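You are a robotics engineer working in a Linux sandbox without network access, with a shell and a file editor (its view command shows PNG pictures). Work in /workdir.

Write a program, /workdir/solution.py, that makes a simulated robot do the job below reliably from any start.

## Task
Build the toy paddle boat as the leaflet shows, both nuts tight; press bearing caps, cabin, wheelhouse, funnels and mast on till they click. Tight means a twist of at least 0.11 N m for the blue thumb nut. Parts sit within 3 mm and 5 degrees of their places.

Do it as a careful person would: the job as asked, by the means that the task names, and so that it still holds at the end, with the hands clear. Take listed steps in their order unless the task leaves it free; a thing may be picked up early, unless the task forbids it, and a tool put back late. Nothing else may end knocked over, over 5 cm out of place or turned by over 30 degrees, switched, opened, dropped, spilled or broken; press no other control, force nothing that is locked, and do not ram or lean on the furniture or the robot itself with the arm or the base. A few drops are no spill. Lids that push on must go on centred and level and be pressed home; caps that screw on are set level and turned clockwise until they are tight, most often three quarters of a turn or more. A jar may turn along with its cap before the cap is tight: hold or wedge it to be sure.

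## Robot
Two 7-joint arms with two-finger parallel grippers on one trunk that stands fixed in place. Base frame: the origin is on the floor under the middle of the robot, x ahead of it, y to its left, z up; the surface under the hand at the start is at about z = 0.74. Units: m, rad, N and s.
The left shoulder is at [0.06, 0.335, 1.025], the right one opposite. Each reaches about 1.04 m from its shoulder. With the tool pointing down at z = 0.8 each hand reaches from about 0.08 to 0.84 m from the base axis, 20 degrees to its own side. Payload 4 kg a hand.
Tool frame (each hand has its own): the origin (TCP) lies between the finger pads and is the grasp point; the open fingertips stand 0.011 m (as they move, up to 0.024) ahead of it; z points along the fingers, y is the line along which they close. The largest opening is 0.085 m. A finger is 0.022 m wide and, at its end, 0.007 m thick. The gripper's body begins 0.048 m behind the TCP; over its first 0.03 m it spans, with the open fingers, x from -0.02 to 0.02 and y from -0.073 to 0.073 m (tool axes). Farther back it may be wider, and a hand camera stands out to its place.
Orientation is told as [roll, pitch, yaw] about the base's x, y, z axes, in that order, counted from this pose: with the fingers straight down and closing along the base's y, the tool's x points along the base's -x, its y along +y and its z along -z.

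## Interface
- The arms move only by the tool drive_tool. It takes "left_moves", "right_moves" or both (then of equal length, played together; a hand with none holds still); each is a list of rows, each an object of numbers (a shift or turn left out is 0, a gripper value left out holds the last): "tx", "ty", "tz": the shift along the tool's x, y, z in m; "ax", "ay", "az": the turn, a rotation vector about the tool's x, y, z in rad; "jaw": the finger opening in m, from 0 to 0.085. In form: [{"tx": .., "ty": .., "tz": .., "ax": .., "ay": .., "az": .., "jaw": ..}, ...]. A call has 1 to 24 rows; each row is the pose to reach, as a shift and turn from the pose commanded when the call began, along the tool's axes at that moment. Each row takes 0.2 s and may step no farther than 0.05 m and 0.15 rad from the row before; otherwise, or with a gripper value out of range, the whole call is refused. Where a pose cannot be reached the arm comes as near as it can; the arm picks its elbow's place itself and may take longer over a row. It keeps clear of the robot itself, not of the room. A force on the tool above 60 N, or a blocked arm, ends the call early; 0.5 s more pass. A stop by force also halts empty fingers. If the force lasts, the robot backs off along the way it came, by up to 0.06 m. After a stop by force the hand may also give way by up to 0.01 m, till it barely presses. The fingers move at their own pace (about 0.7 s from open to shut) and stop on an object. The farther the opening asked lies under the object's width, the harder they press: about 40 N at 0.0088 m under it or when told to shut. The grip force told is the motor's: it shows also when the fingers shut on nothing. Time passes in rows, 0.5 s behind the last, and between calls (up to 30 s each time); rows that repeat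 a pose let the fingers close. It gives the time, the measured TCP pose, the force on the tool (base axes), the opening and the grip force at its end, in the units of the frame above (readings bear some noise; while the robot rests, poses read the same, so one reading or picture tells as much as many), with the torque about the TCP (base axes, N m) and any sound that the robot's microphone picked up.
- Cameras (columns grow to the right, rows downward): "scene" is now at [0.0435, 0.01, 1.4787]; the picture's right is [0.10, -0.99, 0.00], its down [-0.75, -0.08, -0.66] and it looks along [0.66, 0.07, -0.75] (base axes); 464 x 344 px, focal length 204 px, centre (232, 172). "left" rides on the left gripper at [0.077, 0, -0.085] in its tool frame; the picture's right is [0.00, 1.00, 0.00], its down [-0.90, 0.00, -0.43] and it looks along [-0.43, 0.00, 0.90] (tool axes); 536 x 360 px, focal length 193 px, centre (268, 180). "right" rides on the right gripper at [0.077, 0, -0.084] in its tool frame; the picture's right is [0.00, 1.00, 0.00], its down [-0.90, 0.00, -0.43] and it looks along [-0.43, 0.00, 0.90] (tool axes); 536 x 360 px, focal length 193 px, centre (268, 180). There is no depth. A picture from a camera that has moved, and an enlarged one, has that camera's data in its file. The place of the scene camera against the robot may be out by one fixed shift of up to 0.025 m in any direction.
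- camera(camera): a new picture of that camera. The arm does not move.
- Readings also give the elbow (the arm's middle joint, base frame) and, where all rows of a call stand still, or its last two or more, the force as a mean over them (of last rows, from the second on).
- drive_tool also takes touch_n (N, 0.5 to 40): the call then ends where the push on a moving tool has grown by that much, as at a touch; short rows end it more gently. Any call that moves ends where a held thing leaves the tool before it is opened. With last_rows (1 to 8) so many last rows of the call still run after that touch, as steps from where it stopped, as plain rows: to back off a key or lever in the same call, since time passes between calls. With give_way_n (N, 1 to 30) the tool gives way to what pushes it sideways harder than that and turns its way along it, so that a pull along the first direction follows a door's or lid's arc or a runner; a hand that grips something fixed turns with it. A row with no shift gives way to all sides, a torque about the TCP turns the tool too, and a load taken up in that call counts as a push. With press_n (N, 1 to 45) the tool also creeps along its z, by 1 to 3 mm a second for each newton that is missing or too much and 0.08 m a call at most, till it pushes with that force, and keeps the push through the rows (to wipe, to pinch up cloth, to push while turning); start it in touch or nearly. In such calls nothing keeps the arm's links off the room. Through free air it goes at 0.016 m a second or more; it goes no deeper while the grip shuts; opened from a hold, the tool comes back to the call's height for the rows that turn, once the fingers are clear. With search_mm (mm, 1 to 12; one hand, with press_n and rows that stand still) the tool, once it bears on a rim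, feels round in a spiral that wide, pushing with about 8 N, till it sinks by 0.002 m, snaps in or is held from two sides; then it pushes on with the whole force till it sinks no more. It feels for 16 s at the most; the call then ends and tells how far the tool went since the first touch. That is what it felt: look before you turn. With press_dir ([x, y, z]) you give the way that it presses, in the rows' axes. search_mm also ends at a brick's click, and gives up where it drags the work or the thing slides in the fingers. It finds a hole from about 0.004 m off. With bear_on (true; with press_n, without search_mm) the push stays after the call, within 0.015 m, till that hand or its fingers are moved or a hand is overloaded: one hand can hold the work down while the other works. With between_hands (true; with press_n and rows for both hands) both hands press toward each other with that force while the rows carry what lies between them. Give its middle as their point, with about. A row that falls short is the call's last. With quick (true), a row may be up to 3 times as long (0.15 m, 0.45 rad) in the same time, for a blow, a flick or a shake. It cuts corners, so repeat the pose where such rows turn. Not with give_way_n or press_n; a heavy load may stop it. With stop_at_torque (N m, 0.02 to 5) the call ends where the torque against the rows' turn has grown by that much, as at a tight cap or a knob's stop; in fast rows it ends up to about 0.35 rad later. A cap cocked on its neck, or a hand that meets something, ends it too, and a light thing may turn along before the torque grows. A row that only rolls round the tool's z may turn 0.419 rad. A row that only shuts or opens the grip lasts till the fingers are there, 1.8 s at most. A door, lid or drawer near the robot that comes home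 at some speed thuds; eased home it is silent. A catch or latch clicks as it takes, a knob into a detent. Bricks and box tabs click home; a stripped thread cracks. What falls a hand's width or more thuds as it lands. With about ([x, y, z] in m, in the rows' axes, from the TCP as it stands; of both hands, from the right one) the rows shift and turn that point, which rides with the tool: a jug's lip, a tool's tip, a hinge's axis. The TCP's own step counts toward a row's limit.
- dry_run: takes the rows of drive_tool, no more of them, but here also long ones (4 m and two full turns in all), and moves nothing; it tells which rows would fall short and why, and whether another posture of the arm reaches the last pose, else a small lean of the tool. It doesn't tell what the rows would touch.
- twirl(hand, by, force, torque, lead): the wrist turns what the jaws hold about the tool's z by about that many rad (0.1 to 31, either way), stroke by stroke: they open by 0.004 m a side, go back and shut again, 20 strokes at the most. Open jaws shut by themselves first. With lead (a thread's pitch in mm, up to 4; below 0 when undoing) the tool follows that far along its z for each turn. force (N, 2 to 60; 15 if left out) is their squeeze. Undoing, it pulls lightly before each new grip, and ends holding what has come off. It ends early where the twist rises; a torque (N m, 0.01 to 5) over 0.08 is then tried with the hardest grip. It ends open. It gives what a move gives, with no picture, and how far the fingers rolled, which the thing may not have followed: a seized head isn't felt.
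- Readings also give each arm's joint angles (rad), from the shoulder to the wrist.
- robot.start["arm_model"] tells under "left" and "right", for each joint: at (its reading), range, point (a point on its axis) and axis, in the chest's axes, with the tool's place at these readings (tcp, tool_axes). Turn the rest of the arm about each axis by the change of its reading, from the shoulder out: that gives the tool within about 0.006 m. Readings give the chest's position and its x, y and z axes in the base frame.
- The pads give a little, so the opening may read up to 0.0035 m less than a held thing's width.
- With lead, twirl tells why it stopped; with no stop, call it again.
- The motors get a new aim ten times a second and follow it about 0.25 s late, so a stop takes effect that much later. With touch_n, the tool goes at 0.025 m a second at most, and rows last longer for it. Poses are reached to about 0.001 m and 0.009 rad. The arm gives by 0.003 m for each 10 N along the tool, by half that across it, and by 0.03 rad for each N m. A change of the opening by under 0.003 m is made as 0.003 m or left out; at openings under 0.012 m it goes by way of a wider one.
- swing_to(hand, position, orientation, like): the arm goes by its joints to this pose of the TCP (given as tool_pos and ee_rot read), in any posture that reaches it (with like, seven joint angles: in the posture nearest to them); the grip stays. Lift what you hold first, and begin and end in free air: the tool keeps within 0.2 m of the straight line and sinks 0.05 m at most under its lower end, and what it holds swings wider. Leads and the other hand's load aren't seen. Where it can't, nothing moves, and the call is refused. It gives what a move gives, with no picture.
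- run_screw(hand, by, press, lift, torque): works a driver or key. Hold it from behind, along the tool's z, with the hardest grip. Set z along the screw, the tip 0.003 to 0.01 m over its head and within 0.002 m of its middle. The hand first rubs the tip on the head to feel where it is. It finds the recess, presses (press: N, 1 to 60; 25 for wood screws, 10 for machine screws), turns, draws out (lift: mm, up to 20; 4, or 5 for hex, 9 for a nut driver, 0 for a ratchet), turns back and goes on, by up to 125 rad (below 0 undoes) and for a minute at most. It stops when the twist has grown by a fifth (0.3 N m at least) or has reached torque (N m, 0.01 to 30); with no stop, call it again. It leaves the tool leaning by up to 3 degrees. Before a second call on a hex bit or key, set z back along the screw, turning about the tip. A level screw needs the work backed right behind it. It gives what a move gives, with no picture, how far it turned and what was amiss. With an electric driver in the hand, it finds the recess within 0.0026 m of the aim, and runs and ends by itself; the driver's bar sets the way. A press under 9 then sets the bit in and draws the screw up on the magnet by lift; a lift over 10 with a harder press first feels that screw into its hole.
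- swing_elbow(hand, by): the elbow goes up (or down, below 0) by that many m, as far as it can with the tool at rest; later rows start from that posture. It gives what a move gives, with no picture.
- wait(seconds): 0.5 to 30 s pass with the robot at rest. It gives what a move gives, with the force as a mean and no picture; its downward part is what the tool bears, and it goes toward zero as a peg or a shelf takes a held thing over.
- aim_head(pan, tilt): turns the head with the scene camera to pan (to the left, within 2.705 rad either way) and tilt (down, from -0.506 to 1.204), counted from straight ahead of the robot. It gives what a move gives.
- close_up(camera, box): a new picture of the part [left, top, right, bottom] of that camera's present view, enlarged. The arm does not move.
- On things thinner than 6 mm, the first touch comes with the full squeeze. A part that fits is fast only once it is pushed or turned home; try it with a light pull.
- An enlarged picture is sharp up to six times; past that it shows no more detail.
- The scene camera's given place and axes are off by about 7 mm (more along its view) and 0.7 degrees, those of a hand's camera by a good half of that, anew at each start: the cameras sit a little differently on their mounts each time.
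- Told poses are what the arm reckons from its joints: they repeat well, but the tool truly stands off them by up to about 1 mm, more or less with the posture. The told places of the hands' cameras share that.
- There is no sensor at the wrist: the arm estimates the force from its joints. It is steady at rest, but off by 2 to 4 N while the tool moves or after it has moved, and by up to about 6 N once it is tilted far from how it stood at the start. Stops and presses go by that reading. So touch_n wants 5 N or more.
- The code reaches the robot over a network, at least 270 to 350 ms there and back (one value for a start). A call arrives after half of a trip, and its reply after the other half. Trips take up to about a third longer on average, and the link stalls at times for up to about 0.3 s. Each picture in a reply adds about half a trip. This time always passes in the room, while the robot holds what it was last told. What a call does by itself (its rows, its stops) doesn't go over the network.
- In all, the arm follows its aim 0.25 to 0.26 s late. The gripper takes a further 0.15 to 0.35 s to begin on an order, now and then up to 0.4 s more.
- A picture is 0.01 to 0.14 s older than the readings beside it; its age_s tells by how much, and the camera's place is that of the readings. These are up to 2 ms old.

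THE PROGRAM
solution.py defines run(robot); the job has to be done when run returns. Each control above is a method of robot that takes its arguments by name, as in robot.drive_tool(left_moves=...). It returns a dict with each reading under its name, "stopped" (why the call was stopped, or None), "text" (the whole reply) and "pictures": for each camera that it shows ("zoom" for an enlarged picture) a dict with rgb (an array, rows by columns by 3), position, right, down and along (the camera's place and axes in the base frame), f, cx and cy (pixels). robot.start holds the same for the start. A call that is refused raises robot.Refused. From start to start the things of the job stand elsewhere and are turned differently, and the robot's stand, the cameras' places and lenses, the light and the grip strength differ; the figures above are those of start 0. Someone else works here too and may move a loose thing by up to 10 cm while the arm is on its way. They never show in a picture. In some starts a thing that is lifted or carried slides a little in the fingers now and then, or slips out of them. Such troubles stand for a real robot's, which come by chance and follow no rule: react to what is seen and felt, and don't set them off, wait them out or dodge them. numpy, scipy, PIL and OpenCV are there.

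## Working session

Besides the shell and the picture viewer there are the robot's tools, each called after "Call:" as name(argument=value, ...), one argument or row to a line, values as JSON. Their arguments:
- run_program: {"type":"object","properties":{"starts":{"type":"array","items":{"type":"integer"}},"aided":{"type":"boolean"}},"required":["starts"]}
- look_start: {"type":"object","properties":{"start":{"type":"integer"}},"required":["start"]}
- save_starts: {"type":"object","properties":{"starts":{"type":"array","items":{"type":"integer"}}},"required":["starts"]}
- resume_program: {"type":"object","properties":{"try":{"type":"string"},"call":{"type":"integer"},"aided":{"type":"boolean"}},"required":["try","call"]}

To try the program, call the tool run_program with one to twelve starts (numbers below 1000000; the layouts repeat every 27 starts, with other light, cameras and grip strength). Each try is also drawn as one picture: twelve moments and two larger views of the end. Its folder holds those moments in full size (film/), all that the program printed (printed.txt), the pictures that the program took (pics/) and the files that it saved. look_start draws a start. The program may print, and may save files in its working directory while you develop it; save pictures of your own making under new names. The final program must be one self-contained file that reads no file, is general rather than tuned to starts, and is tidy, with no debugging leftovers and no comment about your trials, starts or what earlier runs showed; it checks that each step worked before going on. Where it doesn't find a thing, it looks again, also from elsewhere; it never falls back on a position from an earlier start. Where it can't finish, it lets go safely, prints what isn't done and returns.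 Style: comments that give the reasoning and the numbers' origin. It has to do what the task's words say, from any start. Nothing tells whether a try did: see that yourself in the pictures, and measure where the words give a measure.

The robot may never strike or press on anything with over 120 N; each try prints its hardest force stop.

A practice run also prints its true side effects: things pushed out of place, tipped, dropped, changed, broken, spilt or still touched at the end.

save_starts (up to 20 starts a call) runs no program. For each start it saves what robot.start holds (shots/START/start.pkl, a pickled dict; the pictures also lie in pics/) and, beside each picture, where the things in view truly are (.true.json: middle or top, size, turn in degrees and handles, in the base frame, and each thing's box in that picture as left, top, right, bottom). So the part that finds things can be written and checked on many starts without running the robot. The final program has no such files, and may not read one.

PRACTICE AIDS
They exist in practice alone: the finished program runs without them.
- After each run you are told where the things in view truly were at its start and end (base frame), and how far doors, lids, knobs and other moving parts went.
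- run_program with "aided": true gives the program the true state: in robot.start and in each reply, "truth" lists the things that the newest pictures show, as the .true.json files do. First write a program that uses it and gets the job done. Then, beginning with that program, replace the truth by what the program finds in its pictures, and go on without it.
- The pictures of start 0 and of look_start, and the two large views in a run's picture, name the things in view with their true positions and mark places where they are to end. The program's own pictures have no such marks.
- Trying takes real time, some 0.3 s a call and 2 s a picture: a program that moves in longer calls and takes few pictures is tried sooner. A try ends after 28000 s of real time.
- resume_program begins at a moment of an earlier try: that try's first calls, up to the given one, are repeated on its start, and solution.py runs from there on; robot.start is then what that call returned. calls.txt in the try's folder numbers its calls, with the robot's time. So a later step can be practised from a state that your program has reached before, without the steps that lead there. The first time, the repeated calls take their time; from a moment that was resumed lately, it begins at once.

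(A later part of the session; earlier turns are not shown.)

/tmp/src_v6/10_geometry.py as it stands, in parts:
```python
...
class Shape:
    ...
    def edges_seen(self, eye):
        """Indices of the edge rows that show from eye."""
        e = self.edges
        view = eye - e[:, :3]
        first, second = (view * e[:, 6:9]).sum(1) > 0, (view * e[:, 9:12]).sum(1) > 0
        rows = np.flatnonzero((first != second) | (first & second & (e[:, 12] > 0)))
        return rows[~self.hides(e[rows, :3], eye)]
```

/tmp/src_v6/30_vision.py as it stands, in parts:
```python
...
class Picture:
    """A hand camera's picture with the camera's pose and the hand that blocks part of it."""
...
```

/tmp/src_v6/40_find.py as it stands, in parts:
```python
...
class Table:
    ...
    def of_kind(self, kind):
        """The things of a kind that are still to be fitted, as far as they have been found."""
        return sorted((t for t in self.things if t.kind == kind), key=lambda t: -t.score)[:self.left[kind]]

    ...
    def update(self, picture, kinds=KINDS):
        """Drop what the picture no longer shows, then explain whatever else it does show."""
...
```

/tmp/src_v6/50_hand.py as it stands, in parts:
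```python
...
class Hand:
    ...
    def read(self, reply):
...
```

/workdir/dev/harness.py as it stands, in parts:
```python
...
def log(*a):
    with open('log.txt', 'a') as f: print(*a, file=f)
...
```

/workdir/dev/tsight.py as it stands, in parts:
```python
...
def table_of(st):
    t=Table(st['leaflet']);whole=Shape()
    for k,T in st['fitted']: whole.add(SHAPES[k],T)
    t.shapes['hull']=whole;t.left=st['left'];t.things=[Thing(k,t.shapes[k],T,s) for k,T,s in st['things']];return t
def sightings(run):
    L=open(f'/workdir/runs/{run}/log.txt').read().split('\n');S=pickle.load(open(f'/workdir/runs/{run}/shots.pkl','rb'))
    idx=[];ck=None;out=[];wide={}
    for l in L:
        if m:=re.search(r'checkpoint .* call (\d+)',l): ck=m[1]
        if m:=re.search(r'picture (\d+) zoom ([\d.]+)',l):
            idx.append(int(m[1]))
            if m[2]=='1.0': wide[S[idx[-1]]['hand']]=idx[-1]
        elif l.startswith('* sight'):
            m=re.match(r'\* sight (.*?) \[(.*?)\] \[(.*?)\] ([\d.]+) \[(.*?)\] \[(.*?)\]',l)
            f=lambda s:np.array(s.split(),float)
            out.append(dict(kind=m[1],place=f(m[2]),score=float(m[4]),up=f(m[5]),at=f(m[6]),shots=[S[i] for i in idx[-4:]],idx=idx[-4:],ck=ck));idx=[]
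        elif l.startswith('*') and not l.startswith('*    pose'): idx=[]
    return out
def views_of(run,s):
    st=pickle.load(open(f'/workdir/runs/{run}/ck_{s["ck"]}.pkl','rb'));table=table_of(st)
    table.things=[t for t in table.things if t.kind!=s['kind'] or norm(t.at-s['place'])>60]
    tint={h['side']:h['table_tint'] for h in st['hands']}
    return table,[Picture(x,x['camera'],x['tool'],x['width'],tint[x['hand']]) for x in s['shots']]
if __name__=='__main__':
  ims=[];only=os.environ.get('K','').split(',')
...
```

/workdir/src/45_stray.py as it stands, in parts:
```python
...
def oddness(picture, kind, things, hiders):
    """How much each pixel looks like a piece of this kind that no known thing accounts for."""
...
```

Call:
run_program(
  starts=[108,110,112,115,117,119,121,122,123,124,126,127],
)

```text
start 108: the program ran to its end; ended at 1638 s after 650 calls; force stops 0; side effects: none; picture: runs/026_start108/film.png
truly, at the start (base frame, m): red boat hull middle [0.728, 0.087, 0.767], turned -74.0 degrees; steel ballast weight middle [0.59, 0.256, 0.75], turned -108.0 degrees; steel ballast weight middle [0.573, 0.33, 0.75], turned -107.0 degrees; orange float block middle [0.675, 0.458, 0.754], turned -58.0 degrees; yellow paddle wheel middle [0.668, 0.304, 0.766], turned -80.0 degrees; cream deck middle [0.87, -0.263, 0.747], turned -92.0 degrees; green sailor middle [0.626, -0.219, 0.758], turned -110.0 degrees; purple sailor middle [0.586, -0.188, 0.758], turned -70.0 degrees; orange life ring middle [0.582, -0.018, 0.745], turned -80.0 degrees; black bearing cap middle [0.649, 0.394, 0.746], turned -65.0 degrees; black bearing cap middle [0.704, 0.387, 0.746], turned -87.0 degrees; blue thumb nut middle [0.723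, -0.087, 0.749], turned -63.0 degrees; blue thumb nut middle [0.689, -0.226, 0.749], turned -72.0 degrees; white cabin middle [0.798, 0.317, 0.761], turned -76.0 degrees; blue wheelhouse middle [0.789, 0.444, 0.757], turned -106.0 degrees; red funnel middle [0.767, -0.162, 0.759], turned -72.0 degrees
truly, at the end (base frame, m): red boat hull middle [0.648, 0.059, 0.767], turned -74.0 degrees; steel ballast weight middle [0.636, 0.022, 0.754], turned -157.0 degrees; steel ballast weight middle [0.678, 0.034, 0.754], turned -74.0 degrees; orange float block middle [0.643, 0.077, 0.758], turned -74.0 degrees; yellow paddle wheel middle [0.617, 0.169, 0.771], turned -74.0 degrees; cream deck middle [0.655, 0.033, 0.785], turned -74.0 degrees; green sailor middle [0.63, 0.01, 0.8], turned -18.0 degrees; purple sailor middle [0.689, 0.027, 0.8], turned -100.0 degrees; orange life ring middle [0.675, -0.036, 0.787], turned -34.0 degrees; black bearing cap middle [0.583, 0.159, 0.784], turned -74.0 degrees; black bearing cap middle [0.651, 0.179, 0.784], turned -74.0 degrees; blue thumb nut middle [0.631, 0.119, 0.791], turned -78.0 degrees; blue thumb nut middle [0.665, -0.002, 0.791], turned -37.0 degrees; white cabin middle [0.646, 0.066, 0.804], turned -74.0 degrees; blue wheelhouse middle [0.651, 0.048, 0.834], turned -74.0 degrees; red funnel middle [0.653, 0.09, 0.835], turned -12.0 degrees
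Trouble with the weight: the left hand was stopped: stopped in row 2 (left hand): the held thing left the tool; the commanded pose is now the measured one.
Trouble with the weight: the weight is not in the fingers as it should be.
Trouble with the weight: the left hand was stopped: stopped in row 18 (left hand): the held thing left the tool; the commanded pose is now the measured one.

start 110: the program ran to its end; ended at 1201 s after 501 calls; force stops 0; side effects: none; picture: runs/026_start110/film.png
truly, at the start (base frame, m): red boat hull middle [0.67, 0.065, 0.767], turned -103.0 degrees; steel ballast weight middle [0.592, 0.254, 0.75], turned -86.0 degrees; steel ballast weight middle [0.643, 0.347, 0.75], turned -86.0 degrees; orange float block middle [0.583, 0.412, 0.754], turned -80.0 degrees; yellow paddle wheel middle [0.676, 0.274, 0.766], turned -83.0 degrees; cream deck middle [0.799, -0.216, 0.747], turned -104.0 degrees; green sailor middle [0.567, -0.202, 0.758], turned -99.0 degrees; purple sailor middle [0.55, -0.276, 0.758], turned -98.0 degrees; orange life ring middle [0.582, -0.151, 0.745], turned -82.0 degrees; black bearing cap middle [0.663, 0.424, 0.746], turned -83.0 degrees; black bearing cap middle [0.713, 0.357, 0.746], turned -77.0 degrees; blue thumb nut middle [0.687, -0.139, 0.749], turned -72.0 degrees; blue thumb nut middle [0.698, -0.181, 0.749], turned -107.0 degrees; white cabin middle [0.796, 0.266, 0.761], turned -103.0 degrees; blue wheelhouse middle [0.836, 0.415, 0.757], turned -144.0 degrees; red funnel middle [0.647, -0.278, 0.759], turned -62.0 degrees
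truly, at the end (base frame, m): red boat hull middle [0.671, 0.064, 0.767], turned -103.0 degrees; steel ballast weight middle [0.642, 0.038, 0.754], turned -101.0 degrees; steel ballast weight middle [0.686, 0.028, 0.754], turned -84.0 degrees; orange float block middle [0.676, 0.082, 0.758], turned -103.0 degrees; yellow paddle wheel middle [0.698, 0.175, 0.771], turned -103.0 degrees; cream deck middle [0.665, 0.037, 0.785], turned -103.0 degrees; green sailor middle [0.632, 0.029, 0.8], turned -38.0 degrees; purple sailor middle [0.692, 0.015, 0.8], turned -23.0 degrees; orange life ring middle [0.649, -0.033, 0.787], turned -50.0 degrees; black bearing cap middle [0.731, 0.167, 0.784], turned -103.0 degrees; black bearing cap middle [0.663, 0.183, 0.784], turned -103.0 degrees; blue thumb nut middle [0.656, 0.002, 0.791], turned -95.0 degrees; blue thumb nut middle [0.685, 0.124, 0.791], turned -43.0 degrees; white cabin middle [0.673, 0.07, 0.804], turned -103.0 degrees; blue wheelhouse middle [0.669, 0.052, 0.834], turned -103.0 degrees; red funnel middle [0.664, 0.094, 0.835], turned -69.0 degrees

start 112: the program ran to its end; ended at 1234 s after 496 calls; force stops 0; side effects: none; picture: runs/026_start112/film.png
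truly, at the start (base frame, m): red boat hull middle [0.746, 0.077, 0.767], turned -112.0 degrees; steel ballast weight middle [0.581, 0.218, 0.75], turned -96.0 degrees; steel ballast weight middle [0.566, 0.279, 0.75], turned -107.0 degrees; orange float block middle [0.699, 0.464, 0.754], turned -72.0 degrees; yellow paddle wheel middle [0.661, 0.291, 0.766], turned -57.0 degrees; cream deck middle [0.803, -0.276, 0.747], turned -87.0 degrees; green sailor middle [0.608, -0.18, 0.758], turned -121.0 degrees; purple sailor middle [0.568, -0.209, 0.758], turned -106.0 degrees; orange life ring middle [0.642, -0.11, 0.745], turned -96.0 degrees; black bearing cap middle [0.665, 0.391, 0.746], turned -96.0 degrees; black bearing cap middle [0.762, 0.432, 0.746], turned -88.0 degrees; blue thumb nut middle [0.709, -0.146, 0.749], turned -128.0 degrees; blue thumb nut middle [0.694, -0.217, 0.749], turned -65.0 degrees; white cabin middle [0.845, 0.285, 0.761], turned -98.0 degrees; blue wheelhouse middle [0.764, 0.327, 0.757], turned -81.0 degrees; red funnel middle [0.656, -0.283, 0.759], turned -89.0 degrees
truly, at the end (base frame, m): red boat hull middle [0.662, 0.084, 0.767], turned -119.0 degrees; steel ballast weight middle [0.666, 0.045, 0.754], turned -95.0 degrees; steel ballast weight middle [0.628, 0.066, 0.754], turned -149.0 degrees; orange float block middle [0.671, 0.099, 0.758], turned 61.0 degrees; yellow paddle wheel middle [0.718, 0.184, 0.771], turned 61.0 degrees; cream deck middle [0.65, 0.06, 0.785], turned -119.0 degrees; green sailor middle [0.616, 0.061, 0.8], turned -74.0 degrees; purple sailor middle [0.669, 0.031, 0.8], turned -60.0 degrees; orange life ring middle [0.616, -0.003, 0.787], turned -65.0 degrees; black bearing cap middle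 [0.686, 0.201, 0.784], turned -119.0 degrees; black bearing cap middle [0.748, 0.167, 0.784], turned -119.0 degrees; blue thumb nut middle [0.631, 0.028, 0.791], turned -119.0 degrees; blue thumb nut middle [0.692, 0.138, 0.791], turned -17.0 degrees; white cabin middle [0.666, 0.089, 0.804], turned -119.0 degrees; blue wheelhouse middle [0.658, 0.074, 0.834], turned -118.0 degrees; red funnel middle [0.664, 0.114, 0.835], turned -67.0 degrees

start 115: the program ran to its end; ended at 1254 s after 503 calls; force stops 0; side effects: none; picture: runs/026_start115/film.png
truly, at the start (base frame, m): red boat hull middle [0.744, 0.06, 0.767], turned -82.0 degrees; steel ballast weight middle [0.561, 0.22, 0.75], turned -59.0 degrees; steel ballast weight middle [0.567, 0.315, 0.75], turned -57.0 degrees; orange float block middle [0.615, 0.441, 0.754], turned -109.0 degrees; yellow paddle wheel middle [0.683, 0.258, 0.766], turned -76.0 degrees; cream deck middle [0.819, -0.26, 0.747], turned -87.0 degrees; green sailor middle [0.697, -0.197, 0.758], turned -87.0 degrees; purple sailor middle [0.61, -0.179, 0.758], turned -100.0 degrees; orange life ring middle [0.637, -0.078, 0.745], turned -103.0 degrees; black bearing cap middle [0.722, 0.434, 0.746], turned -84.0 degrees; black bearing cap middle [0.644, 0.336, 0.746], turned -88.0 degrees; blue thumb nut middle [0.605, -0.007, 0.749], turned -57.0 degrees; blue thumb nut middle [0.585, -0.082, 0.749], turned -87.0 degrees; white cabin middle [0.794, 0.3, 0.761], turned -72.0 degrees; blue wheelhouse middle [0.848, 0.399, 0.757], turned -74.0 degrees; red funnel middle [0.694, -0.248, 0.759], turned -97.0 degrees
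truly, at the end (base frame, m): red boat hull middle [0.679, 0.027, 0.767], turned -66.0 degrees; steel ballast weight middle [0.713, 0.006, 0.754], turned -50.0 degrees; steel ballast weight middle [0.672, -0.012, 0.754], turned -32.0 degrees; orange float block middle [0.672, 0.043, 0.758], turned 114.0 degrees; yellow paddle wheel middle [0.633, 0.131, 0.771], turned -66.0 degrees; cream deck middle [0.691, 0.002, 0.785], turned -66.0 degrees; green sailor middle [0.669, -0.025, 0.8], turned -18.0 degrees; purple sailor middle [0.725, 0.001, 0.8], turned -121.0 degrees; orange life ring middle [0.721, -0.064, 0.787], turned -140.0 degrees; black bearing cap middle [0.601, 0.117, 0.784], turned -66.0 degrees; black bearing cap middle [0.664, 0.145, 0.784], turned -66.0 degrees; blue thumb nut middle [0.654, 0.083, 0.791], turned -123.0 degrees; blue thumb nut middle [0.705, -0.032, 0.791], turned -63.0 degrees; white cabin middle [0.677, 0.033, 0.804], turned -66.0 degrees; blue wheelhouse middle [0.684, 0.016, 0.834], turned -65.0 degrees; red funnel middle [0.656, 0.046, 0.835], turned -102.0 degrees

start 117: the program ran to its end; ended at 1228 s after 497 calls; force stops 0; side effects: none; picture: runs/026_start117/film.png
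truly, at the start (base frame, m): red boat hull middle [0.694, 0.063, 0.767], turned -78.0 degrees; steel ballast weight middle [0.695, 0.338, 0.75], turned -89.0 degrees; steel ballast weight middle [0.564, 0.258, 0.75], turned -117.0 degrees; orange float block middle [0.621, 0.466, 0.754], turned -52.0 degrees; yellow paddle wheel middle [0.77, 0.283, 0.766], turned -107.0 degrees; cream deck middle [0.802, -0.213, 0.747], turned -81.0 degrees; green sailor middle [0.568, -0.203, 0.758], turned -65.0 degrees; purple sailor middle [0.708, -0.28, 0.758], turned -108.0 degrees; orange life ring middle [0.624, -0.159, 0.745], turned -105.0 degrees; black bearing cap middle [0.649, 0.335, 0.746], turned -77.0 degrees; black bearing cap middle [0.853, 0.345, 0.746], turned -112.0 degrees; blue thumb nut middle [0.695, -0.125, 0.749], turned -77.0 degrees; blue thumb nut middle [0.689, -0.171, 0.749], turned -72.0 degrees; white cabin middle [0.834, 0.185, 0.761], turned -75.0 degrees; blue wheelhouse middle [0.791, 0.384, 0.757], turned -84.0 degrees; red funnel middle [0.656, -0.237, 0.759], turned -86.0 degrees
truly, at the end (base frame, m): red boat hull middle [0.635, 0.053, 0.767], turned -78.0 degrees; steel ballast weight middle [0.663, 0.027, 0.754], turned -64.0 degrees; steel ballast weight middle [0.62, 0.018, 0.754], turned -104.0 degrees; orange float block middle [0.631, 0.071, 0.758], turned -79.0 degrees; yellow paddle wheel middle [0.612, 0.165, 0.771], turned 102.0 degrees; cream deck middle [0.641, 0.027, 0.785], turned -78.0 degrees; green sailor middle [0.614, 0.006, 0.8], turned 7.0 degrees; purple sailor middle [0.674, 0.018, 0.8], turned -66.0 degrees; orange life ring middle [0.656, -0.043, 0.787], turned -48.0 degrees; black bearing cap middle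 [0.646, 0.172, 0.784], turned -78.0 degrees; black bearing cap middle [0.577, 0.158, 0.784], turned -78.0 degrees; blue thumb nut middle [0.648, -0.009, 0.791], turned -47.0 degrees; blue thumb nut middle [0.622, 0.114, 0.791], turned -17.0 degrees; white cabin middle [0.634, 0.06, 0.804], turned -78.0 degrees; blue wheelhouse middle [0.638, 0.042, 0.834], turned -78.0 degrees; red funnel middle [0.643, 0.083, 0.835], turned -29.0 degrees

start 119: the program ran to its end; ended at 1293 s after 517 calls; force stops 0; side effects: none; picture: runs/026_start119/film.png
truly, at the start (base frame, m): red boat hull middle [0.698, 0.057, 0.767], turned -116.0 degrees; steel ballast weight middle [0.607, 0.241, 0.75], turned -86.0 degrees; steel ballast weight middle [0.626, 0.353, 0.75], turned -90.0 degrees; orange float block middle [0.707, 0.461, 0.754], turned -67.0 degrees; yellow paddle wheel middle [0.736, 0.296, 0.766], turned -98.0 degrees; cream deck middle [0.809, -0.242, 0.747], turned -92.0 degrees; green sailor middle [0.59, -0.207, 0.758], turned -106.0 degrees; purple sailor middle [0.711, -0.258, 0.758], turned -83.0 degrees; orange life ring middle [0.593, -0.162, 0.745], turned -90.0 degrees; black bearing cap middle [0.584, 0.363, 0.746], turned -55.0 degrees; black bearing cap middle [0.855, 0.401, 0.746], turned -116.0 degrees; blue thumb nut middle [0.701, -0.142, 0.749], turned -108.0 degrees; blue thumb nut middle [0.711, -0.219, 0.749], turned -100.0 degrees; white cabin middle [0.856, 0.241, 0.761], turned -59.0 degrees; blue wheelhouse middle [0.872, 0.349, 0.757], turned -97.0 degrees; red funnel middle [0.658, -0.174, 0.759], turned -119.0 degrees
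truly, at the end (base frame, m): red boat hull middle [0.665, 0.056, 0.767], turned -119.0 degrees; steel ballast weight middle [0.63, 0.039, 0.754], turned -112.0 degrees; steel ballast weight middle [0.669, 0.017, 0.754], turned -103.0 degrees; orange float block middle [0.674, 0.072, 0.758], turned 61.0 degrees; yellow paddle wheel middle [0.72, 0.156, 0.771], turned -119.0 degrees; cream deck middle [0.652, 0.032, 0.785], turned -119.0 degrees; green sailor middle [0.618, 0.033, 0.8], turned -104.0 degrees; purple sailor middle [0.672, 0.003, 0.8], turned 24.0 degrees; orange life ring middle [0.618, -0.031, 0.787], turned -58.0 degrees; black bearing cap middle [0.75, 0.139, 0.784], turned -119.0 degrees; black bearing cap middle [0.689, 0.172, 0.784], turned -119.0 degrees; blue thumb nut middle [0.634, 0.0, 0.791], turned -87.0 degrees; blue thumb nut middle [0.695, 0.11, 0.791], turned 34.0 degrees; white cabin middle [0.668, 0.061, 0.804], turned -119.0 degrees; blue wheelhouse middle [0.66, 0.045, 0.834], turned -119.0 degrees; red funnel middle [0.691, 0.073, 0.835], turned -102.0 degrees

start 121: the program ran to its end; ended at 1199 s after 501 calls; force stops 0; side effects: none; picture: runs/026_start121/film.png
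truly, at the start (base frame, m): red boat hull middle [0.719, 0.082, 0.767], turned -97.0 degrees; steel ballast weight middle [0.568, 0.181, 0.75], turned -106.0 degrees; steel ballast weight middle [0.614, 0.284, 0.75], turned -122.0 degrees; orange float block middle [0.655, 0.46, 0.754], turned -100.0 degrees; yellow paddle wheel middle [0.727, 0.282, 0.766], turned -94.0 degrees; cream deck middle [0.811, -0.238, 0.747], turned -84.0 degrees; green sailor middle [0.589, -0.216, 0.758], turned -92.0 degrees; purple sailor middle [0.584, -0.26, 0.758], turned -109.0 degrees; orange life ring middle [0.564, -0.137, 0.745], turned -84.0 degrees; black bearing cap middle [0.672, 0.387, 0.746], turned -89.0 degrees; black bearing cap middle [0.606, 0.343, 0.746], turned -57.0 degrees; blue thumb nut middle [0.71, -0.124, 0.749], turned -99.0 degrees; blue thumb nut middle [0.651, -0.212, 0.749], turned -85.0 degrees; white cabin middle [0.826, 0.328, 0.761], turned -91.0 degrees; blue wheelhouse middle [0.795, 0.441, 0.757], turned -120.0 degrees; red funnel middle [0.721, -0.257, 0.759], turned -57.0 degrees
truly, at the end (base frame, m): red boat hull middle [0.663, 0.062, 0.767], turned -97.0 degrees; steel ballast weight middle [0.68, 0.028, 0.754], turned -83.0 degrees; steel ballast weight middle [0.637, 0.033, 0.754], turned -145.0 degrees; orange float block middle [0.665, 0.081, 0.758], turned 83.0 degrees; yellow paddle wheel middle [0.677, 0.175, 0.771], turned -97.0 degrees; cream deck middle [0.659, 0.034, 0.785], turned -98.0 degrees; green sailor middle [0.626, 0.023, 0.8], turned -24.0 degrees; purple sailor middle [0.687, 0.015, 0.8], turned -57.0 degrees; orange life ring middle [0.65, -0.037, 0.787], turned -37.0 degrees; black bearing cap middle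 [0.712, 0.171, 0.784], turned -98.0 degrees; black bearing cap middle [0.642, 0.18, 0.784], turned -97.0 degrees; blue thumb nut middle [0.655, -0.001, 0.791], turned -66.0 degrees; blue thumb nut middle [0.671, 0.124, 0.791], turned -36.0 degrees; white cabin middle [0.663, 0.068, 0.804], turned -98.0 degrees; blue wheelhouse middle [0.661, 0.05, 0.834], turned -98.0 degrees; red funnel middle [0.68, 0.087, 0.835], turned -6.0 degrees

start 122: the program ran to its end; ended at 1566 s after 632 calls; force stops 0; side effects: none; picture: runs/026_start122/film.png
truly, at the start (base frame, m): red boat hull middle [0.669, 0.053, 0.767], turned -90.0 degrees; steel ballast weight middle [0.628, 0.245, 0.75], turned -89.0 degrees; steel ballast weight middle [0.569, 0.334, 0.75], turned -101.0 degrees; orange float block middle [0.637, 0.316, 0.754], turned -89.0 degrees; yellow paddle wheel middle [0.725, 0.248, 0.766], turned -86.0 degrees; cream deck middle [0.799, -0.215, 0.747], turned -78.0 degrees; green sailor middle [0.574, -0.066, 0.758], turned -50.0 degrees; purple sailor middle [0.62, -0.282, 0.758], turned -55.0 degrees; orange life ring middle [0.578, -0.121, 0.745], turned -116.0 degrees; black bearing cap middle [0.646, 0.417, 0.746], turned -116.0 degrees; black bearing cap middle [0.713, 0.415, 0.746], turned -55.0 degrees; blue thumb nut middle [0.746, -0.07, 0.749], turned -100.0 degrees; blue thumb nut middle [0.691, -0.227, 0.749], turned -98.0 degrees; white cabin middle [0.815, 0.26, 0.761], turned -77.0 degrees; blue wheelhouse middle [0.87, 0.363, 0.757], turned -79.0 degrees; red funnel middle [0.653, -0.176, 0.759], turned -54.0 degrees
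truly, at the end (base frame, m): red boat hull middle [0.67, 0.053, 0.767], turned -91.0 degrees; yellow paddle wheel middle [0.672, 0.167, 0.771], turned -91.0 degrees; cream deck middle [0.67, 0.026, 0.785], turned -91.0 degrees; green sailor middle [0.639, 0.012, 0.8], turned -96.0 degrees; purple sailor middle [0.701, 0.01, 0.8], turned 19.0 degrees; orange life ring middle [0.669, -0.047, 0.787], turned -72.0 degrees; black bearing cap middle [0.636, 0.168, 0.784], turned -91.0 degrees; black bearing cap middle [0.706, 0.167, 0.784], turned -90.0 degrees; blue thumb nut middle [0.671, 0.115, 0.791], turned -150.0 degrees; blue thumb nut middle [0.669, -0.011, 0.791], turned -53.0 degrees; white cabin middle [0.671, 0.06, 0.804], turned -91.0 degrees; blue wheelhouse middle [0.671, 0.042, 0.834], turned -91.0 degrees; red funnel middle [0.685, 0.081, 0.835], turned 78.0 degrees; red funnel middle [0.657, 0.081, 0.835], turned -102.0 degrees; yellow mast middle [0.671, 0.046, 0.867], turned -62.0 degrees
Trouble with the weight: the left hand was stopped: stopped in row 3 (left hand): the held thing left the tool; the commanded pose is now the measured one.
Trouble with the funnel: the left hand was stopped: stopped in row 5 (left hand): the held thing left the tool; the commanded pose is now the measured one.

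start 123: the program ran to its end; ended at 1265 s after 503 calls; force stops 0; side effects: none; picture: runs/026_start123/film.png
truly, at the start (base frame, m): red boat hull middle [0.701, 0.085, 0.767], turned -95.0 degrees; steel ballast weight middle [0.568, 0.27, 0.75], turned -106.0 degrees; steel ballast weight middle [0.591, 0.323, 0.75], turned -124.0 degrees; orange float block middle [0.615, 0.392, 0.754], turned -46.0 degrees; yellow paddle wheel middle [0.673, 0.28, 0.766], turned -83.0 degrees; cream deck middle [0.792, -0.184, 0.747], turned -92.0 degrees; green sailor middle [0.666, -0.146, 0.758], turned -79.0 degrees; purple sailor middle [0.64, -0.243, 0.758], turned -55.0 degrees; orange life ring middle [0.597, -0.054, 0.745], turned -106.0 degrees; black bearing cap middle [0.684, 0.36, 0.746], turned -102.0 degrees; black bearing cap middle [0.757, 0.271, 0.746], turned -57.0 degrees; blue thumb nut middle [0.654, -0.092, 0.749], turned -64.0 degrees; blue thumb nut middle [0.568, -0.182, 0.749], turned -65.0 degrees; white cabin middle [0.82, 0.314, 0.761], turned -80.0 degrees; blue wheelhouse middle [0.748, 0.462, 0.757], turned -114.0 degrees; red funnel middle [0.652, -0.294, 0.759], turned -121.0 degrees
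truly, at the end (base frame, m): red boat hull middle [0.665, 0.102, 0.767], turned -122.0 degrees; steel ballast weight middle [0.629, 0.087, 0.754], turned -153.0 degrees; steel ballast weight middle [0.666, 0.063, 0.754], turned -143.0 degrees; orange float block middle [0.675, 0.117, 0.758], turned 58.0 degrees; yellow paddle wheel middle [0.726, 0.199, 0.771], turned 58.0 degrees; cream deck middle [0.65, 0.079, 0.785], turned -122.0 degrees; green sailor middle [0.616, 0.082, 0.8], turned -36.0 degrees; purple sailor middle [0.668, 0.049, 0.8], turned -12.0 degrees; orange life ring middle [0.612, 0.018, 0.787], turned -108.0 degrees; black bearing cap middle [0.755, 0.18, 0.784], turned -122.0 degrees; black bearing cap middle [0.696, 0.217, 0.784], turned -122.0 degrees; blue thumb nut middle [0.698, 0.154, 0.791], turned -2.0 degrees; blue thumb nut middle [0.631, 0.048, 0.791], turned -28.0 degrees; white cabin middle [0.668, 0.107, 0.804], turned -122.0 degrees; blue wheelhouse middle [0.658, 0.092, 0.834], turned -123.0 degrees; red funnel middle [0.668, 0.132, 0.835], turned -124.0 degrees

start 124: the program ran to its end; ended at 1362 s after 541 calls; force stops 0; side effects: none; picture: runs/026_start124/film.png
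truly, at the start (base frame, m): red boat hull middle [0.681, 0.073, 0.767], turned -105.0 degrees; steel ballast weight middle [0.615, 0.257, 0.75], turned -64.0 degrees; steel ballast weight middle [0.613, 0.34, 0.75], turned -86.0 degrees; orange float block middle [0.593, 0.412, 0.754], turned -80.0 degrees; yellow paddle wheel middle [0.719, 0.311, 0.766], turned -90.0 degrees; cream deck middle [0.885, -0.269, 0.747], turned -56.0 degrees; green sailor middle [0.708, -0.204, 0.758], turned -87.0 degrees; purple sailor middle [0.739, -0.133, 0.758], turned -125.0 degrees; orange life ring middle [0.583, -0.158, 0.745], turned -126.0 degrees; black bearing cap middle [0.771, 0.41, 0.746], turned -67.0 degrees; black bearing cap middle [0.652, 0.377, 0.746], turned -98.0 degrees; blue thumb nut middle [0.672, -0.154, 0.749], turned -116.0 degrees; blue thumb nut middle [0.814, -0.069, 0.749], turned -79.0 degrees; white cabin middle [0.812, 0.294, 0.761], turned -73.0 degrees; blue wheelhouse middle [0.699, 0.436, 0.757], turned -94.0 degrees; red funnel middle [0.709, -0.264, 0.759], turned -71.0 degrees
truly, at the end (base frame, m): red boat hull middle [0.665, 0.05, 0.767], turned -105.0 degrees; steel ballast weight middle [0.678, 0.013, 0.754], turned -94.0 degrees; steel ballast weight middle [0.636, 0.025, 0.754], turned 117.0 degrees; orange float block middle [0.67, 0.068, 0.758], turned 74.0 degrees; yellow paddle wheel middle [0.695, 0.16, 0.771], turned -105.0 degrees; cream deck middle [0.658, 0.024, 0.785], turned -105.0 degrees; green sailor middle [0.624, 0.018, 0.8], turned -42.0 degrees; purple sailor middle [0.684, 0.001, 0.8], turned -80.0 degrees; orange life ring middle [0.639, -0.045, 0.787], turned -97.0 degrees; black bearing cap middle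 [0.661, 0.169, 0.784], turned -105.0 degrees; black bearing cap middle [0.729, 0.151, 0.784], turned -105.0 degrees; blue thumb nut middle [0.649, -0.012, 0.791], turned -85.0 degrees; blue thumb nut middle [0.682, 0.11, 0.791], turned -20.0 degrees; white cabin middle [0.667, 0.057, 0.804], turned -105.0 degrees; blue wheelhouse middle [0.662, 0.039, 0.834], turned -105.0 degrees; red funnel middle [0.659, 0.081, 0.835], turned -86.0 degrees
Trouble with the weight: the left hand was stopped: stopped in row 3 (left hand): the held thing left the tool; the commanded pose is now the measured one.

start 126: the program ran to its end; ended at 1260 s after 503 calls; force stops 0; side effects: none; picture: runs/026_start126/film.png
truly, at the start (base frame, m): red boat hull middle [0.712, 0.086, 0.767], turned -61.0 degrees; steel ballast weight middle [0.645, 0.339, 0.75], turned -81.0 degrees; steel ballast weight middle [0.59, 0.308, 0.75], turned -87.0 degrees; orange float block middle [0.592, 0.448, 0.754], turned -72.0 degrees; yellow paddle wheel middle [0.723, 0.279, 0.766], turned -97.0 degrees; cream deck middle [0.832, -0.242, 0.747], turned -85.0 degrees; green sailor middle [0.735, -0.187, 0.758], turned -121.0 degrees; purple sailor middle [0.578, -0.193, 0.758], turned -107.0 degrees; orange life ring middle [0.567, -0.024, 0.745], turned -57.0 degrees; black bearing cap middle [0.787, 0.394, 0.746], turned -104.0 degrees; black bearing cap middle [0.707, 0.396, 0.746], turned -93.0 degrees; blue thumb nut middle [0.695, -0.112, 0.749], turned -114.0 degrees; blue thumb nut middle [0.657, -0.2, 0.749], turned -87.0 degrees; white cabin middle [0.833, 0.308, 0.761], turned -82.0 degrees; blue wheelhouse middle [0.918, 0.375, 0.757], turned -94.0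 degrees; red funnel middle [0.742, -0.288, 0.759], turned -86.0 degrees
truly, at the end (base frame, m): red boat hull middle [0.635, 0.058, 0.767], turned -73.0 degrees; steel ballast weight middle [0.666, 0.034, 0.754], turned -48.0 degrees; steel ballast weight middle [0.624, 0.021, 0.754], turned -84.0 degrees; orange float block middle [0.63, 0.075, 0.758], turned -73.0 degrees; yellow paddle wheel middle [0.602, 0.167, 0.771], turned 107.0 degrees; cream deck middle [0.643, 0.032, 0.785], turned -73.0 degrees; green sailor middle [0.618, 0.008, 0.8], turned -90.0 degrees; purple sailor middle [0.678, 0.026, 0.8], turned -135.0 degrees; orange life ring middle [0.664, -0.038, 0.787], turned -11.0 degrees; black bearing cap middle [0.568, 0.156, 0.784], turned -73.0 degrees; black bearing cap middle [0.635, 0.177, 0.784], turned -73.0 degrees; blue thumb nut middle [0.617, 0.117, 0.791], turned -135.0 degrees; blue thumb nut middle [0.654, -0.004, 0.791], turned -44.0 degrees; white cabin middle [0.634, 0.064, 0.804], turned -73.0 degrees; blue wheelhouse middle [0.639, 0.046, 0.834], turned -73.0 degrees; red funnel middle [0.614, 0.08, 0.835], turned -84.0 degrees

start 127: the program did not end by itself; ended at 1165 s after 479 calls; force stops 0; side effects: none; picture: runs/026_start127/film.png
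truly, at the start (base frame, m): red boat hull middle [0.72, 0.042, 0.767], turned -95.0 degrees; steel ballast weight middle [0.598, 0.269, 0.75], turned -85.0 degrees; steel ballast weight middle [0.58, 0.332, 0.75], turned -90.0 degrees; orange float block middle [0.625, 0.459, 0.754], turned -70.0 degrees; yellow paddle wheel middle [0.743, 0.249, 0.766], turned -124.0 degrees; cream deck middle [0.78, -0.246, 0.747], turned -91.0 degrees; green sailor middle [0.655, -0.137, 0.758], turned -96.0 degrees; purple sailor middle [0.578, -0.187, 0.758], turned -79.0 degrees; orange life ring middle [0.567, -0.029, 0.745], turned -96.0 degrees; black bearing cap middle [0.63, 0.321, 0.746], turned -58.0 degrees; black bearing cap middle [0.747, 0.43, 0.746], turned -72.0 degrees; blue thumb nut middle [0.821, -0.055, 0.749], turned -64.0 degrees; blue thumb nut middle [0.69, -0.235, 0.749], turned -64.0 degrees; white cabin middle [0.855, 0.292, 0.761], turned -74.0 degrees; blue wheelhouse middle [0.82, 0.449, 0.757], turned -128.0 degrees; red funnel middle [0.654, -0.184, 0.759], turned -118.0 degrees
truly, at the end (base frame, m): red boat hull middle [0.68, 0.041, 0.767], turned -97.0 degrees; yellow paddle wheel middle [0.693, 0.154, 0.771], turned 84.0 degrees; cream deck middle [0.677, 0.013, 0.785], turned -97.0 degrees; green sailor middle [0.645, 0.0, 0.8], turned -73.0 degrees; purple sailor middle [0.706, -0.006, 0.8], turned -26.0 degrees; orange life ring middle [0.668, -0.059, 0.787], turned -72.0 degrees; black bearing cap middle [0.658, 0.158, 0.784], turned -97.0 degrees; black bearing cap middle [0.728, 0.15, 0.784], turned -97.0 degrees; blue thumb nut middle [0.687, 0.102, 0.791], turned -14.0 degrees; blue thumb nut middle [0.673, -0.023, 0.791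], turned -24.0 degrees; white cabin middle [0.681, 0.046, 0.804], turned -97.0 degrees; blue wheelhouse middle [0.679, 0.028, 0.834], turned -97.0 degrees; red funnel middle [0.697, 0.065, 0.835], turned -124.0 degrees; red funnel middle [0.652, -0.155, 0.75], turned -16.0 degrees; yellow mast middle [0.729, -0.388, 0.763], turned -125.0 degrees
Trouble with the funnel: the left hand was stopped: stopped in row 5 (left hand): the held thing left the tool; the commanded pose is now the measured one.
```

```bash
cd /workdir; ls runs/026_start127 | head -40; cat runs/026_start127/printed.txt; tail -40 runs/026_start127/log.txt | cut -c1-260; tail -5 runs/026_start127/calls.txt | cut -c1-200; dmesg 2>/dev/null | tail -5; free -m; cat /sys/fs/cgroup/memory.max /sys/fs/cgroup/memory.events 2>/dev/null
```

```text
calls.txt
ck_113.pkl
ck_133.pkl
ck_164.pkl
ck_194.pkl
ck_214.pkl
ck_235.pkl
ck_264.pkl
ck_287.pkl
ck_318.pkl
ck_339.pkl
ck_362.pkl
ck_383.pkl
ck_409.pkl
ck_43.pkl
ck_433.pkl
ck_456.pkl
ck_73.pkl
ck_93.pkl
film
film.png
log.txt
pics
printed.txt
solution.py
Trouble with the funnel: the left hand was stopped: stopped in row 5 (left hand): the held thing left the tool; the commanded pose is now the measured one.
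* off [-0.22  0.37 12.16] [ 1.45 -0.18 -3.48]
  #450 l drive touch_n=5 n=14 d=[-8.3, 0.1, 17.2, -1.4] -> [691.   72.9 868.3] F [0.4, 0.3, 1.3] Tz -0.04 w 20.7 51.8 stopped in row 10 (left hand): the force on the tool changed 
* depth funnel True [ 0.08 -0.33  2.16]
  #451 l drive press_n=14 n=6 d=[0.0, 0.0, 0.0, 0.0] -> [691.   73.  867.9] F [-3.3, 1.0, 14.1] Tz -0.02 w 20.7 51.8  
* press funnel 14 [ 0.08 -0.23  1.76] False
  #452 l drive press_n=22 n=6 d=[0.0, 0.0, 0.0, 0.0] -> [690.9  72.7 866.7] F [-4.1, 3.0, 20.5] Tz -0.02 w 20.7 51.9  ['heard: snap']
* press funnel 22 [-0.02 -0.53  0.56] True
  #453 l drive press_n=4 n=6 d=[0.0, 0.0, 0.0, 0.0] -> [691.2  72.8 866.7] F [-0.8, 2.2, 4.5] Tz -0.01 w 20.7 51.8  
  #454 l drive n=3 d=[0.0, 0.0, 0.0, 0.0] jaw=0.0257 -> [691.1  72.9 866.7] F [0.4, 1.1, -0.3] Tz 0.01 w 25.7 0.0  
  #455 l drive n=3 d=[20.2, -0.3, -40.2, -0.0] -> [690.7  73.5 908.2] F [0.1, 1.0, 0.2] Tz -0.07 w 25.7 0.0  
  #456 l drive n=2 d=[2.2, 0.1, -2.8, 2.7] -> [691.1  72.7 911.2] F [-0.3, 2.1, 0.9] Tz -0.01 w 25.7 0.1  
== checkpoint step 14 call 456
* === step 15 funnel
* plan funnel left 7.724 20.8 32.8 tilt 0.565 yaw -0.785 -0.637
  #457 l drive n=10 d=[190.7, 242.1, 113.5, -100.9] jaw=0.06 -> [ 638.7 -251.7  893.8] F [-0.1, 2.2, -0.7] Tz -0.17 w 60.8 0.0  
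  #458 l drive n=2 d=[-18.5, -0.5, 27.4, -1.7] -> [ 639.2 -250.7  860.2] F [0.3, 0.6, -1.8] Tz 0.03 w 60.8 0.1  
  #459 picture 123 zoom 1.3
  #460 picture 124 zoom 6.0
* inspect funnel [(0.905, array([-0.29,  0.58,  0.13]), -0.0)]
  #461 l drive n=3 d=[-30.0, -0.2, 43.5, -1.7] jaw=0.032799999999999996 -> [ 639.4 -250.3  807.9] F [1.4, 1.5, -0.2] Tz 0.02 w 32.8 0.1  
  #462 l drive touch_n=7 n=6 d=[-9.3, 0.1, 13.8, 1.3] -> [ 639.7 -251.3  791. ] F [0.1, 0.6, 0.7] Tz 0.09 w 32.8 0.0  
  #463 l drive n=3 d=[0.0, 0.0, 0.0, 0.0] jaw=0.009800000000000001 -> [ 639.7 -251.2  791.1] F [-0.1, 0.6, 0.8] Tz 0.09 w 20.7 51.6  
  #464 picture 125 zoom 6.0
* load funnel 1.0 [ 0.32 -0.15  0.05] [0.55 0.16 0.  ] [0.19 0.19 0.15]
  #465 l drive n=5 d=[72.3, -0.2, -104.9, 0.1] -> [ 639.1 -250.5  919. ] F [1.6, 2.1, -1.8] Tz -0.09 w 20.7 52.0  
  #466 l drive n=10 d=[-178.5, -245.5, -120.8, -122.4] -> [649.  -87.9 918.7] F [1.0, 1.2, 0.0] Tz -0.03 w 9.4 0.0 stopped in row 5 (left hand): the held thing left the tool;  ['heard: thud']
* TROUBLE the left hand was stopped: stopped in row 5 (left hand): the held thing left the tool; the commanded pose is now the measured one
  #467 l drive n=3 d=[0.0, 0.0, 0.0, 0.0] -> [649.  -87.9 918.7] F [0.2, 1.3, -0.4] Tz 0.0 w 9.4 0.0  
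  #468 l drive n=3 d=[0.0, 0.0, 0.0, 0.0] jaw=0.0134 -> [649.  -87.9 918.7] F [0.1, 1.5, -0.4] Tz 0.0 w 13.3 0.0  
  #469 l drive n=3 d=[39.8, 0.1, -57.6, 0.0] -> [648.8 -88.3 988.6] F [1.0, 1.6, -0.7] Tz -0.16 w 13.3 0.0  
  #470 r drive n=3 d=[0.0, 0.0, 0.0, 0.0] -> [ 520.9 -430.3 1010.2] F [0.3, 0.8, 1.8] Tz -0.04 w 37.8 0.1  
  #471 l drive n=15 d=[-347.2, -306.7, -266.1, -677.2] -> [ 520.1  431.  1009.6] F [-0.2, 0.8, 1.0] Tz -0.03 w 13.3 0.0  
  #472 l drive n=6 d=[89.6, 100.6, -91.5, 0.7] jaw=0.085 -> [ 600.   329.3 1109.7] F [-1.0, 0.1, 0.8] Tz 0.08 w 85.0 0.0  
  #473 picture 126 zoom 1.0
  #474 picture 127 zoom 3.2
  #475 picture 128 zoom 2.8
  #476 l drive n=7 d=[0.2, 209.7, -0.3, -0.6] jaw=0.085 -> [ 599.9  120.  1110. ] F [-0.9, 0.7, 1.6] Tz 0.05 w 85.0 0.0  
  #477 picture 129 zoom 1.0
  #478 picture 130 zoom 3.2
  #479 picture 131 zoom 2.8
475 1159.1 s close_up
476 1162.7 s drive_tool
477 1163.0 s camera
478 1163.4 s close_up
479 1165.0 s close_up
               total        used        free      shared  buff/cache   available
Mem:            3984         377        3318          13         527        3606
Swap:              0           0           0
```

```bash
cd /workdir; for r in runs/026*; do echo $r $(grep -c TROUBLE $r/log.txt) $(grep -c '^\* search' $r/log.txt) $(grep -c '^\* changed' $r/log.txt) $(grep -c '^\* slid' $r/log.txt) $(stat -c '%y' $r/solution.py $r/log.txt | cut -c12-19); done; cat tools/shots.py | head -30; ls tools
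```

```text
runs/026_start108 3 4 0 4 23:58:58 00:50:04
runs/026_start110 0 3 0 2 23:58:29 00:42:41
runs/026_start112 0 7 0 3 23:58:57 00:44:14
runs/026_start115 0 4 0 0 23:58:57 00:38:26
runs/026_start117 0 2 0 5 23:58:43 00:40:54
runs/026_start119 0 1 0 2 23:58:43 00:40:38
runs/026_start121 0 4 0 2 23:58:29 00:42:22
runs/026_start122 2 2 0 0 23:58:59 00:49:30
runs/026_start123 0 2 0 3 23:58:44 00:41:48
runs/026_start124 1 5 1 2 23:58:28 00:40:41
runs/026_start126 0 6 0 1 23:58:29 00:42:21
runs/026_start127 1 5 0 2 23:58:42 00:38:07
import sys,pickle,numpy as np,cv2
# usage: shots.py run cols scale idx...   (pictures are shown turned by 180 degrees)
S=pickle.load(open(f'/workdir/runs/{sys.argv[1]}/shots.pkl','rb'))
cols=int(sys.argv[2]);sc=float(sys.argv[3])
idx=[]
for a in sys.argv[4:]:
    if ':' in a: i,j=a.split(':');idx+=list(range(int(i),min(int(j),len(S))))
    else: idx.append(int(a))
ims=[]
for i in idx:
    im=np.zeros((360,536,3),np.uint8);x=S[i]['rgb'][:360,:536];im[:x.shape[0],:x.shape[1]]=x
    im=cv2.resize(im,None,fx=sc,fy=sc,interpolation=cv2.INTER_CUBIC if sc>1 else cv2.INTER_AREA)
    for m,c in zip(S[i].get('marks',[]),((0,255,0),(255,0,255),(0,255,255))):
        for q in m: im[min(int((q[1]+.5)*sc),im.shape[0]-1),min(int((q[0]+.5)*sc),im.shape[1]-1)]=c
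    cv2.putText(im,f"{i} {S[i]['tag']}",(4,16),0,0.55,(255,255,0),1);ims.append(im)
while len(ims)%cols: ims.append(ims[0]*0)
cv2.imwrite('/workdir/view/a.png',np.vstack([np.hstack(ims[i:i+cols]) for i in range(0,len(ims),cols)])[:,:,::-1])
print(len(S))
closes.py
ed.py
final.py
joints.py
mk.sh
mk0.sh
montage.py
nut.py
res.sh
shots.py
slides.py
```

```bash
cd /workdir; export OMP_NUM_THREADS=1; cat dev/off.py | head -50; cat > /tmp/mem.py <<'E'
import sys;sys.argv=['x']
import resource,tracemalloc
exec(open('/workdir/dev/tsight.py').read().split("if __name__")[0])
print('rss after import',resource.getrusage(0).ru_maxrss/1024)
st=pickle.load(open('/workdir/runs/026_start127/ck_456.pkl','rb'));tb=table_of(st)
sh=tb.shapes['hull'];print('edges',len(sh.edges),'skin',len(sh.skin),'planes',sum(len(s) for s in sh.solids),len(sh.solids))
tracemalloc.start();t=time.time()
eye=np.array([100,50,400.])
r=sh.edges_seen(eye);print(len(r),tracemalloc.get_traced_memory()[1]/1e6,time.time()-t)
S=pickle.load(open('/workdir/runs/026_start122/shots.pkl','rb'))
L=open('/workdir/runs/026_start122/log.txt').read()
i=L.rindex('TROUBLE');ck=re.findall(r'checkpoint .* call (\d+)',L[:i])[-1];idx=[int(x) for x in re.findall(r'picture (\d+)',L[i:L.index('* survey',i)])]
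st=pickle.load(open(f'/workdir/runs/026_start122/ck_{ck}.pkl','rb'));tb=table_of(st);tb.things=tb.of_kind('hull')
tint={h['side']:h['table_tint'] for h in st['hands']}
for k in idx[:9]:
    x=S[k];p=Picture(x,x['camera'],x['tool'],x['width'],tint[x['hand']]);tracemalloc.reset_peak();t=time.time()
    tb.update(p);print(k,'peak %.0f MB'%(tracemalloc.get_traced_memory()[1]/1e6),'%.1fs'%(time.time()-t))
    tracemalloc.reset_peak();t=time.time();oddness(p,'funnel',tb.things,[p.hand,tb.leaflet.body]);print('   odd %.0f MB'%(tracemalloc.get_traced_memory()[1]/1e6),'%.1fs'%(time.time()-t))
E
python3 /tmp/mem.py
```

```text
# offline helpers: load the sources and saved pictures
import glob,pickle,json,time,sys
for _f in sorted(glob.glob('/workdir/src/[0-9]*.py')): exec(compile(open(_f).read(),_f,'exec'))
np.set_printoptions(precision=2,suppress=True,linewidth=200)
NAMES={'red boat hull':'hull','steel ballast weight':'weight','orange float block':'float','yellow paddle wheel':'wheel','cream deck':'deck','green sailor':'green sailor','purple sailor':'purple sailor','orange life ring':'ring','black bearing cap':'cap','blue thumb nut':'nut','white cabin':'cabin','blue wheelhouse':'wheelhouse','red funnel':'funnel','yellow mast':'mast'}
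def pics(run):
    out=[]
    for s in pickle.load(open(f'/workdir/runs/{run}/shots.pkl','rb')):
        p=Picture(s,s['camera'],s['tool'],s['width']);p.side=s['hand'];p.truth=s['truth'];p.info=s;out.append(p)
    return out
def tpose(t):
    k=NAMES.get(t['name']) or ('mast' if 'mast' in t['name'] else None)
    if k is None: return None,None
    T=flat(t['centre'][0]*1e3,t['centre'][1]*1e3,740,np.radians(t['yaw']))
    if k=='hull':T=T@flat(27.5,0)
    if k=='wheelhouse':T=T@flat(-1,0)
    return k,T
def truths(run):
    out=[];other={}
    for n,kw,r in pickle.load(open(f'/workdir/runs/{run}/calls.pkl','rb')):
        for t in r.get('truth') or []:
            if 'centre' not in t: continue
            k,T=tpose(t)
            if k is None: other[t['name']]=t;continue
            if not any(k==a and norm(T[:3,3]-b[:3,3])<5 for a,b in out): out.append((k,T))
    return out,other
def draw(p,items,sc=2,col=(0,255,0)):
    im=cv2.resize(np.clip(p.rgb,0,255).astype('u1'),None,fx=sc,fy=sc,interpolation=cv2.INTER_CUBIC)
    for it in items:
        sh,T=it[:2]
        for q in p.edges(SHAPES[sh] if isinstance(sh,str) else sh,T)[1]:
            x,y=((q+.5)*sc).astype(int);im[y,x]=it[2] if len(it)>2 else col
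    return im
def show(ims,cols,name='a'):
    h=max(i.shape[0] for i in ims);w=max(i.shape[1] for i in ims)
    ims=[np.pad(i,((0,h-i.shape[0]),(0,w-i.shape[1]),(0,0))) for i in ims]
    while len(ims)%cols: ims.append(ims[0]*0)
    cv2.imwrite(f'/workdir/view/{name}.png',np.vstack([np.hstack(ims[i:i+cols]) for i in range(0,len(ims),cols)])[:,:,::-1])
SURVEYS=[d.split('/')[-1] for d in sorted(glob.glob('/workdir/runs/01[12]_*'))]
rss after import 87.31640625
edges 20130 skin 22365 planes 1276 95
3108 155.254827 0.15336918830871582
132 peak 263 MB 1.0s
   odd 136 MB 0.2s
133 peak 273 MB 0.8s
   odd 141 MB 0.2s
134 peak 275 MB 0.8s
   odd 146 MB 0.2s
135 peak 275 MB 0.9s
   odd 153 MB 0.2s
136 peak 285 MB 1.0s
   odd 163 MB 0.2s
137 peak 305 MB 6.8s
   odd 177 MB 0.2s
138 peak 311 MB 0.9s
   odd 184 MB 0.2s
139 peak 317 MB 0.9s
   odd 193 MB 0.2s
140 peak 327 MB 0.8s
   odd 201 MB 0.2s
```

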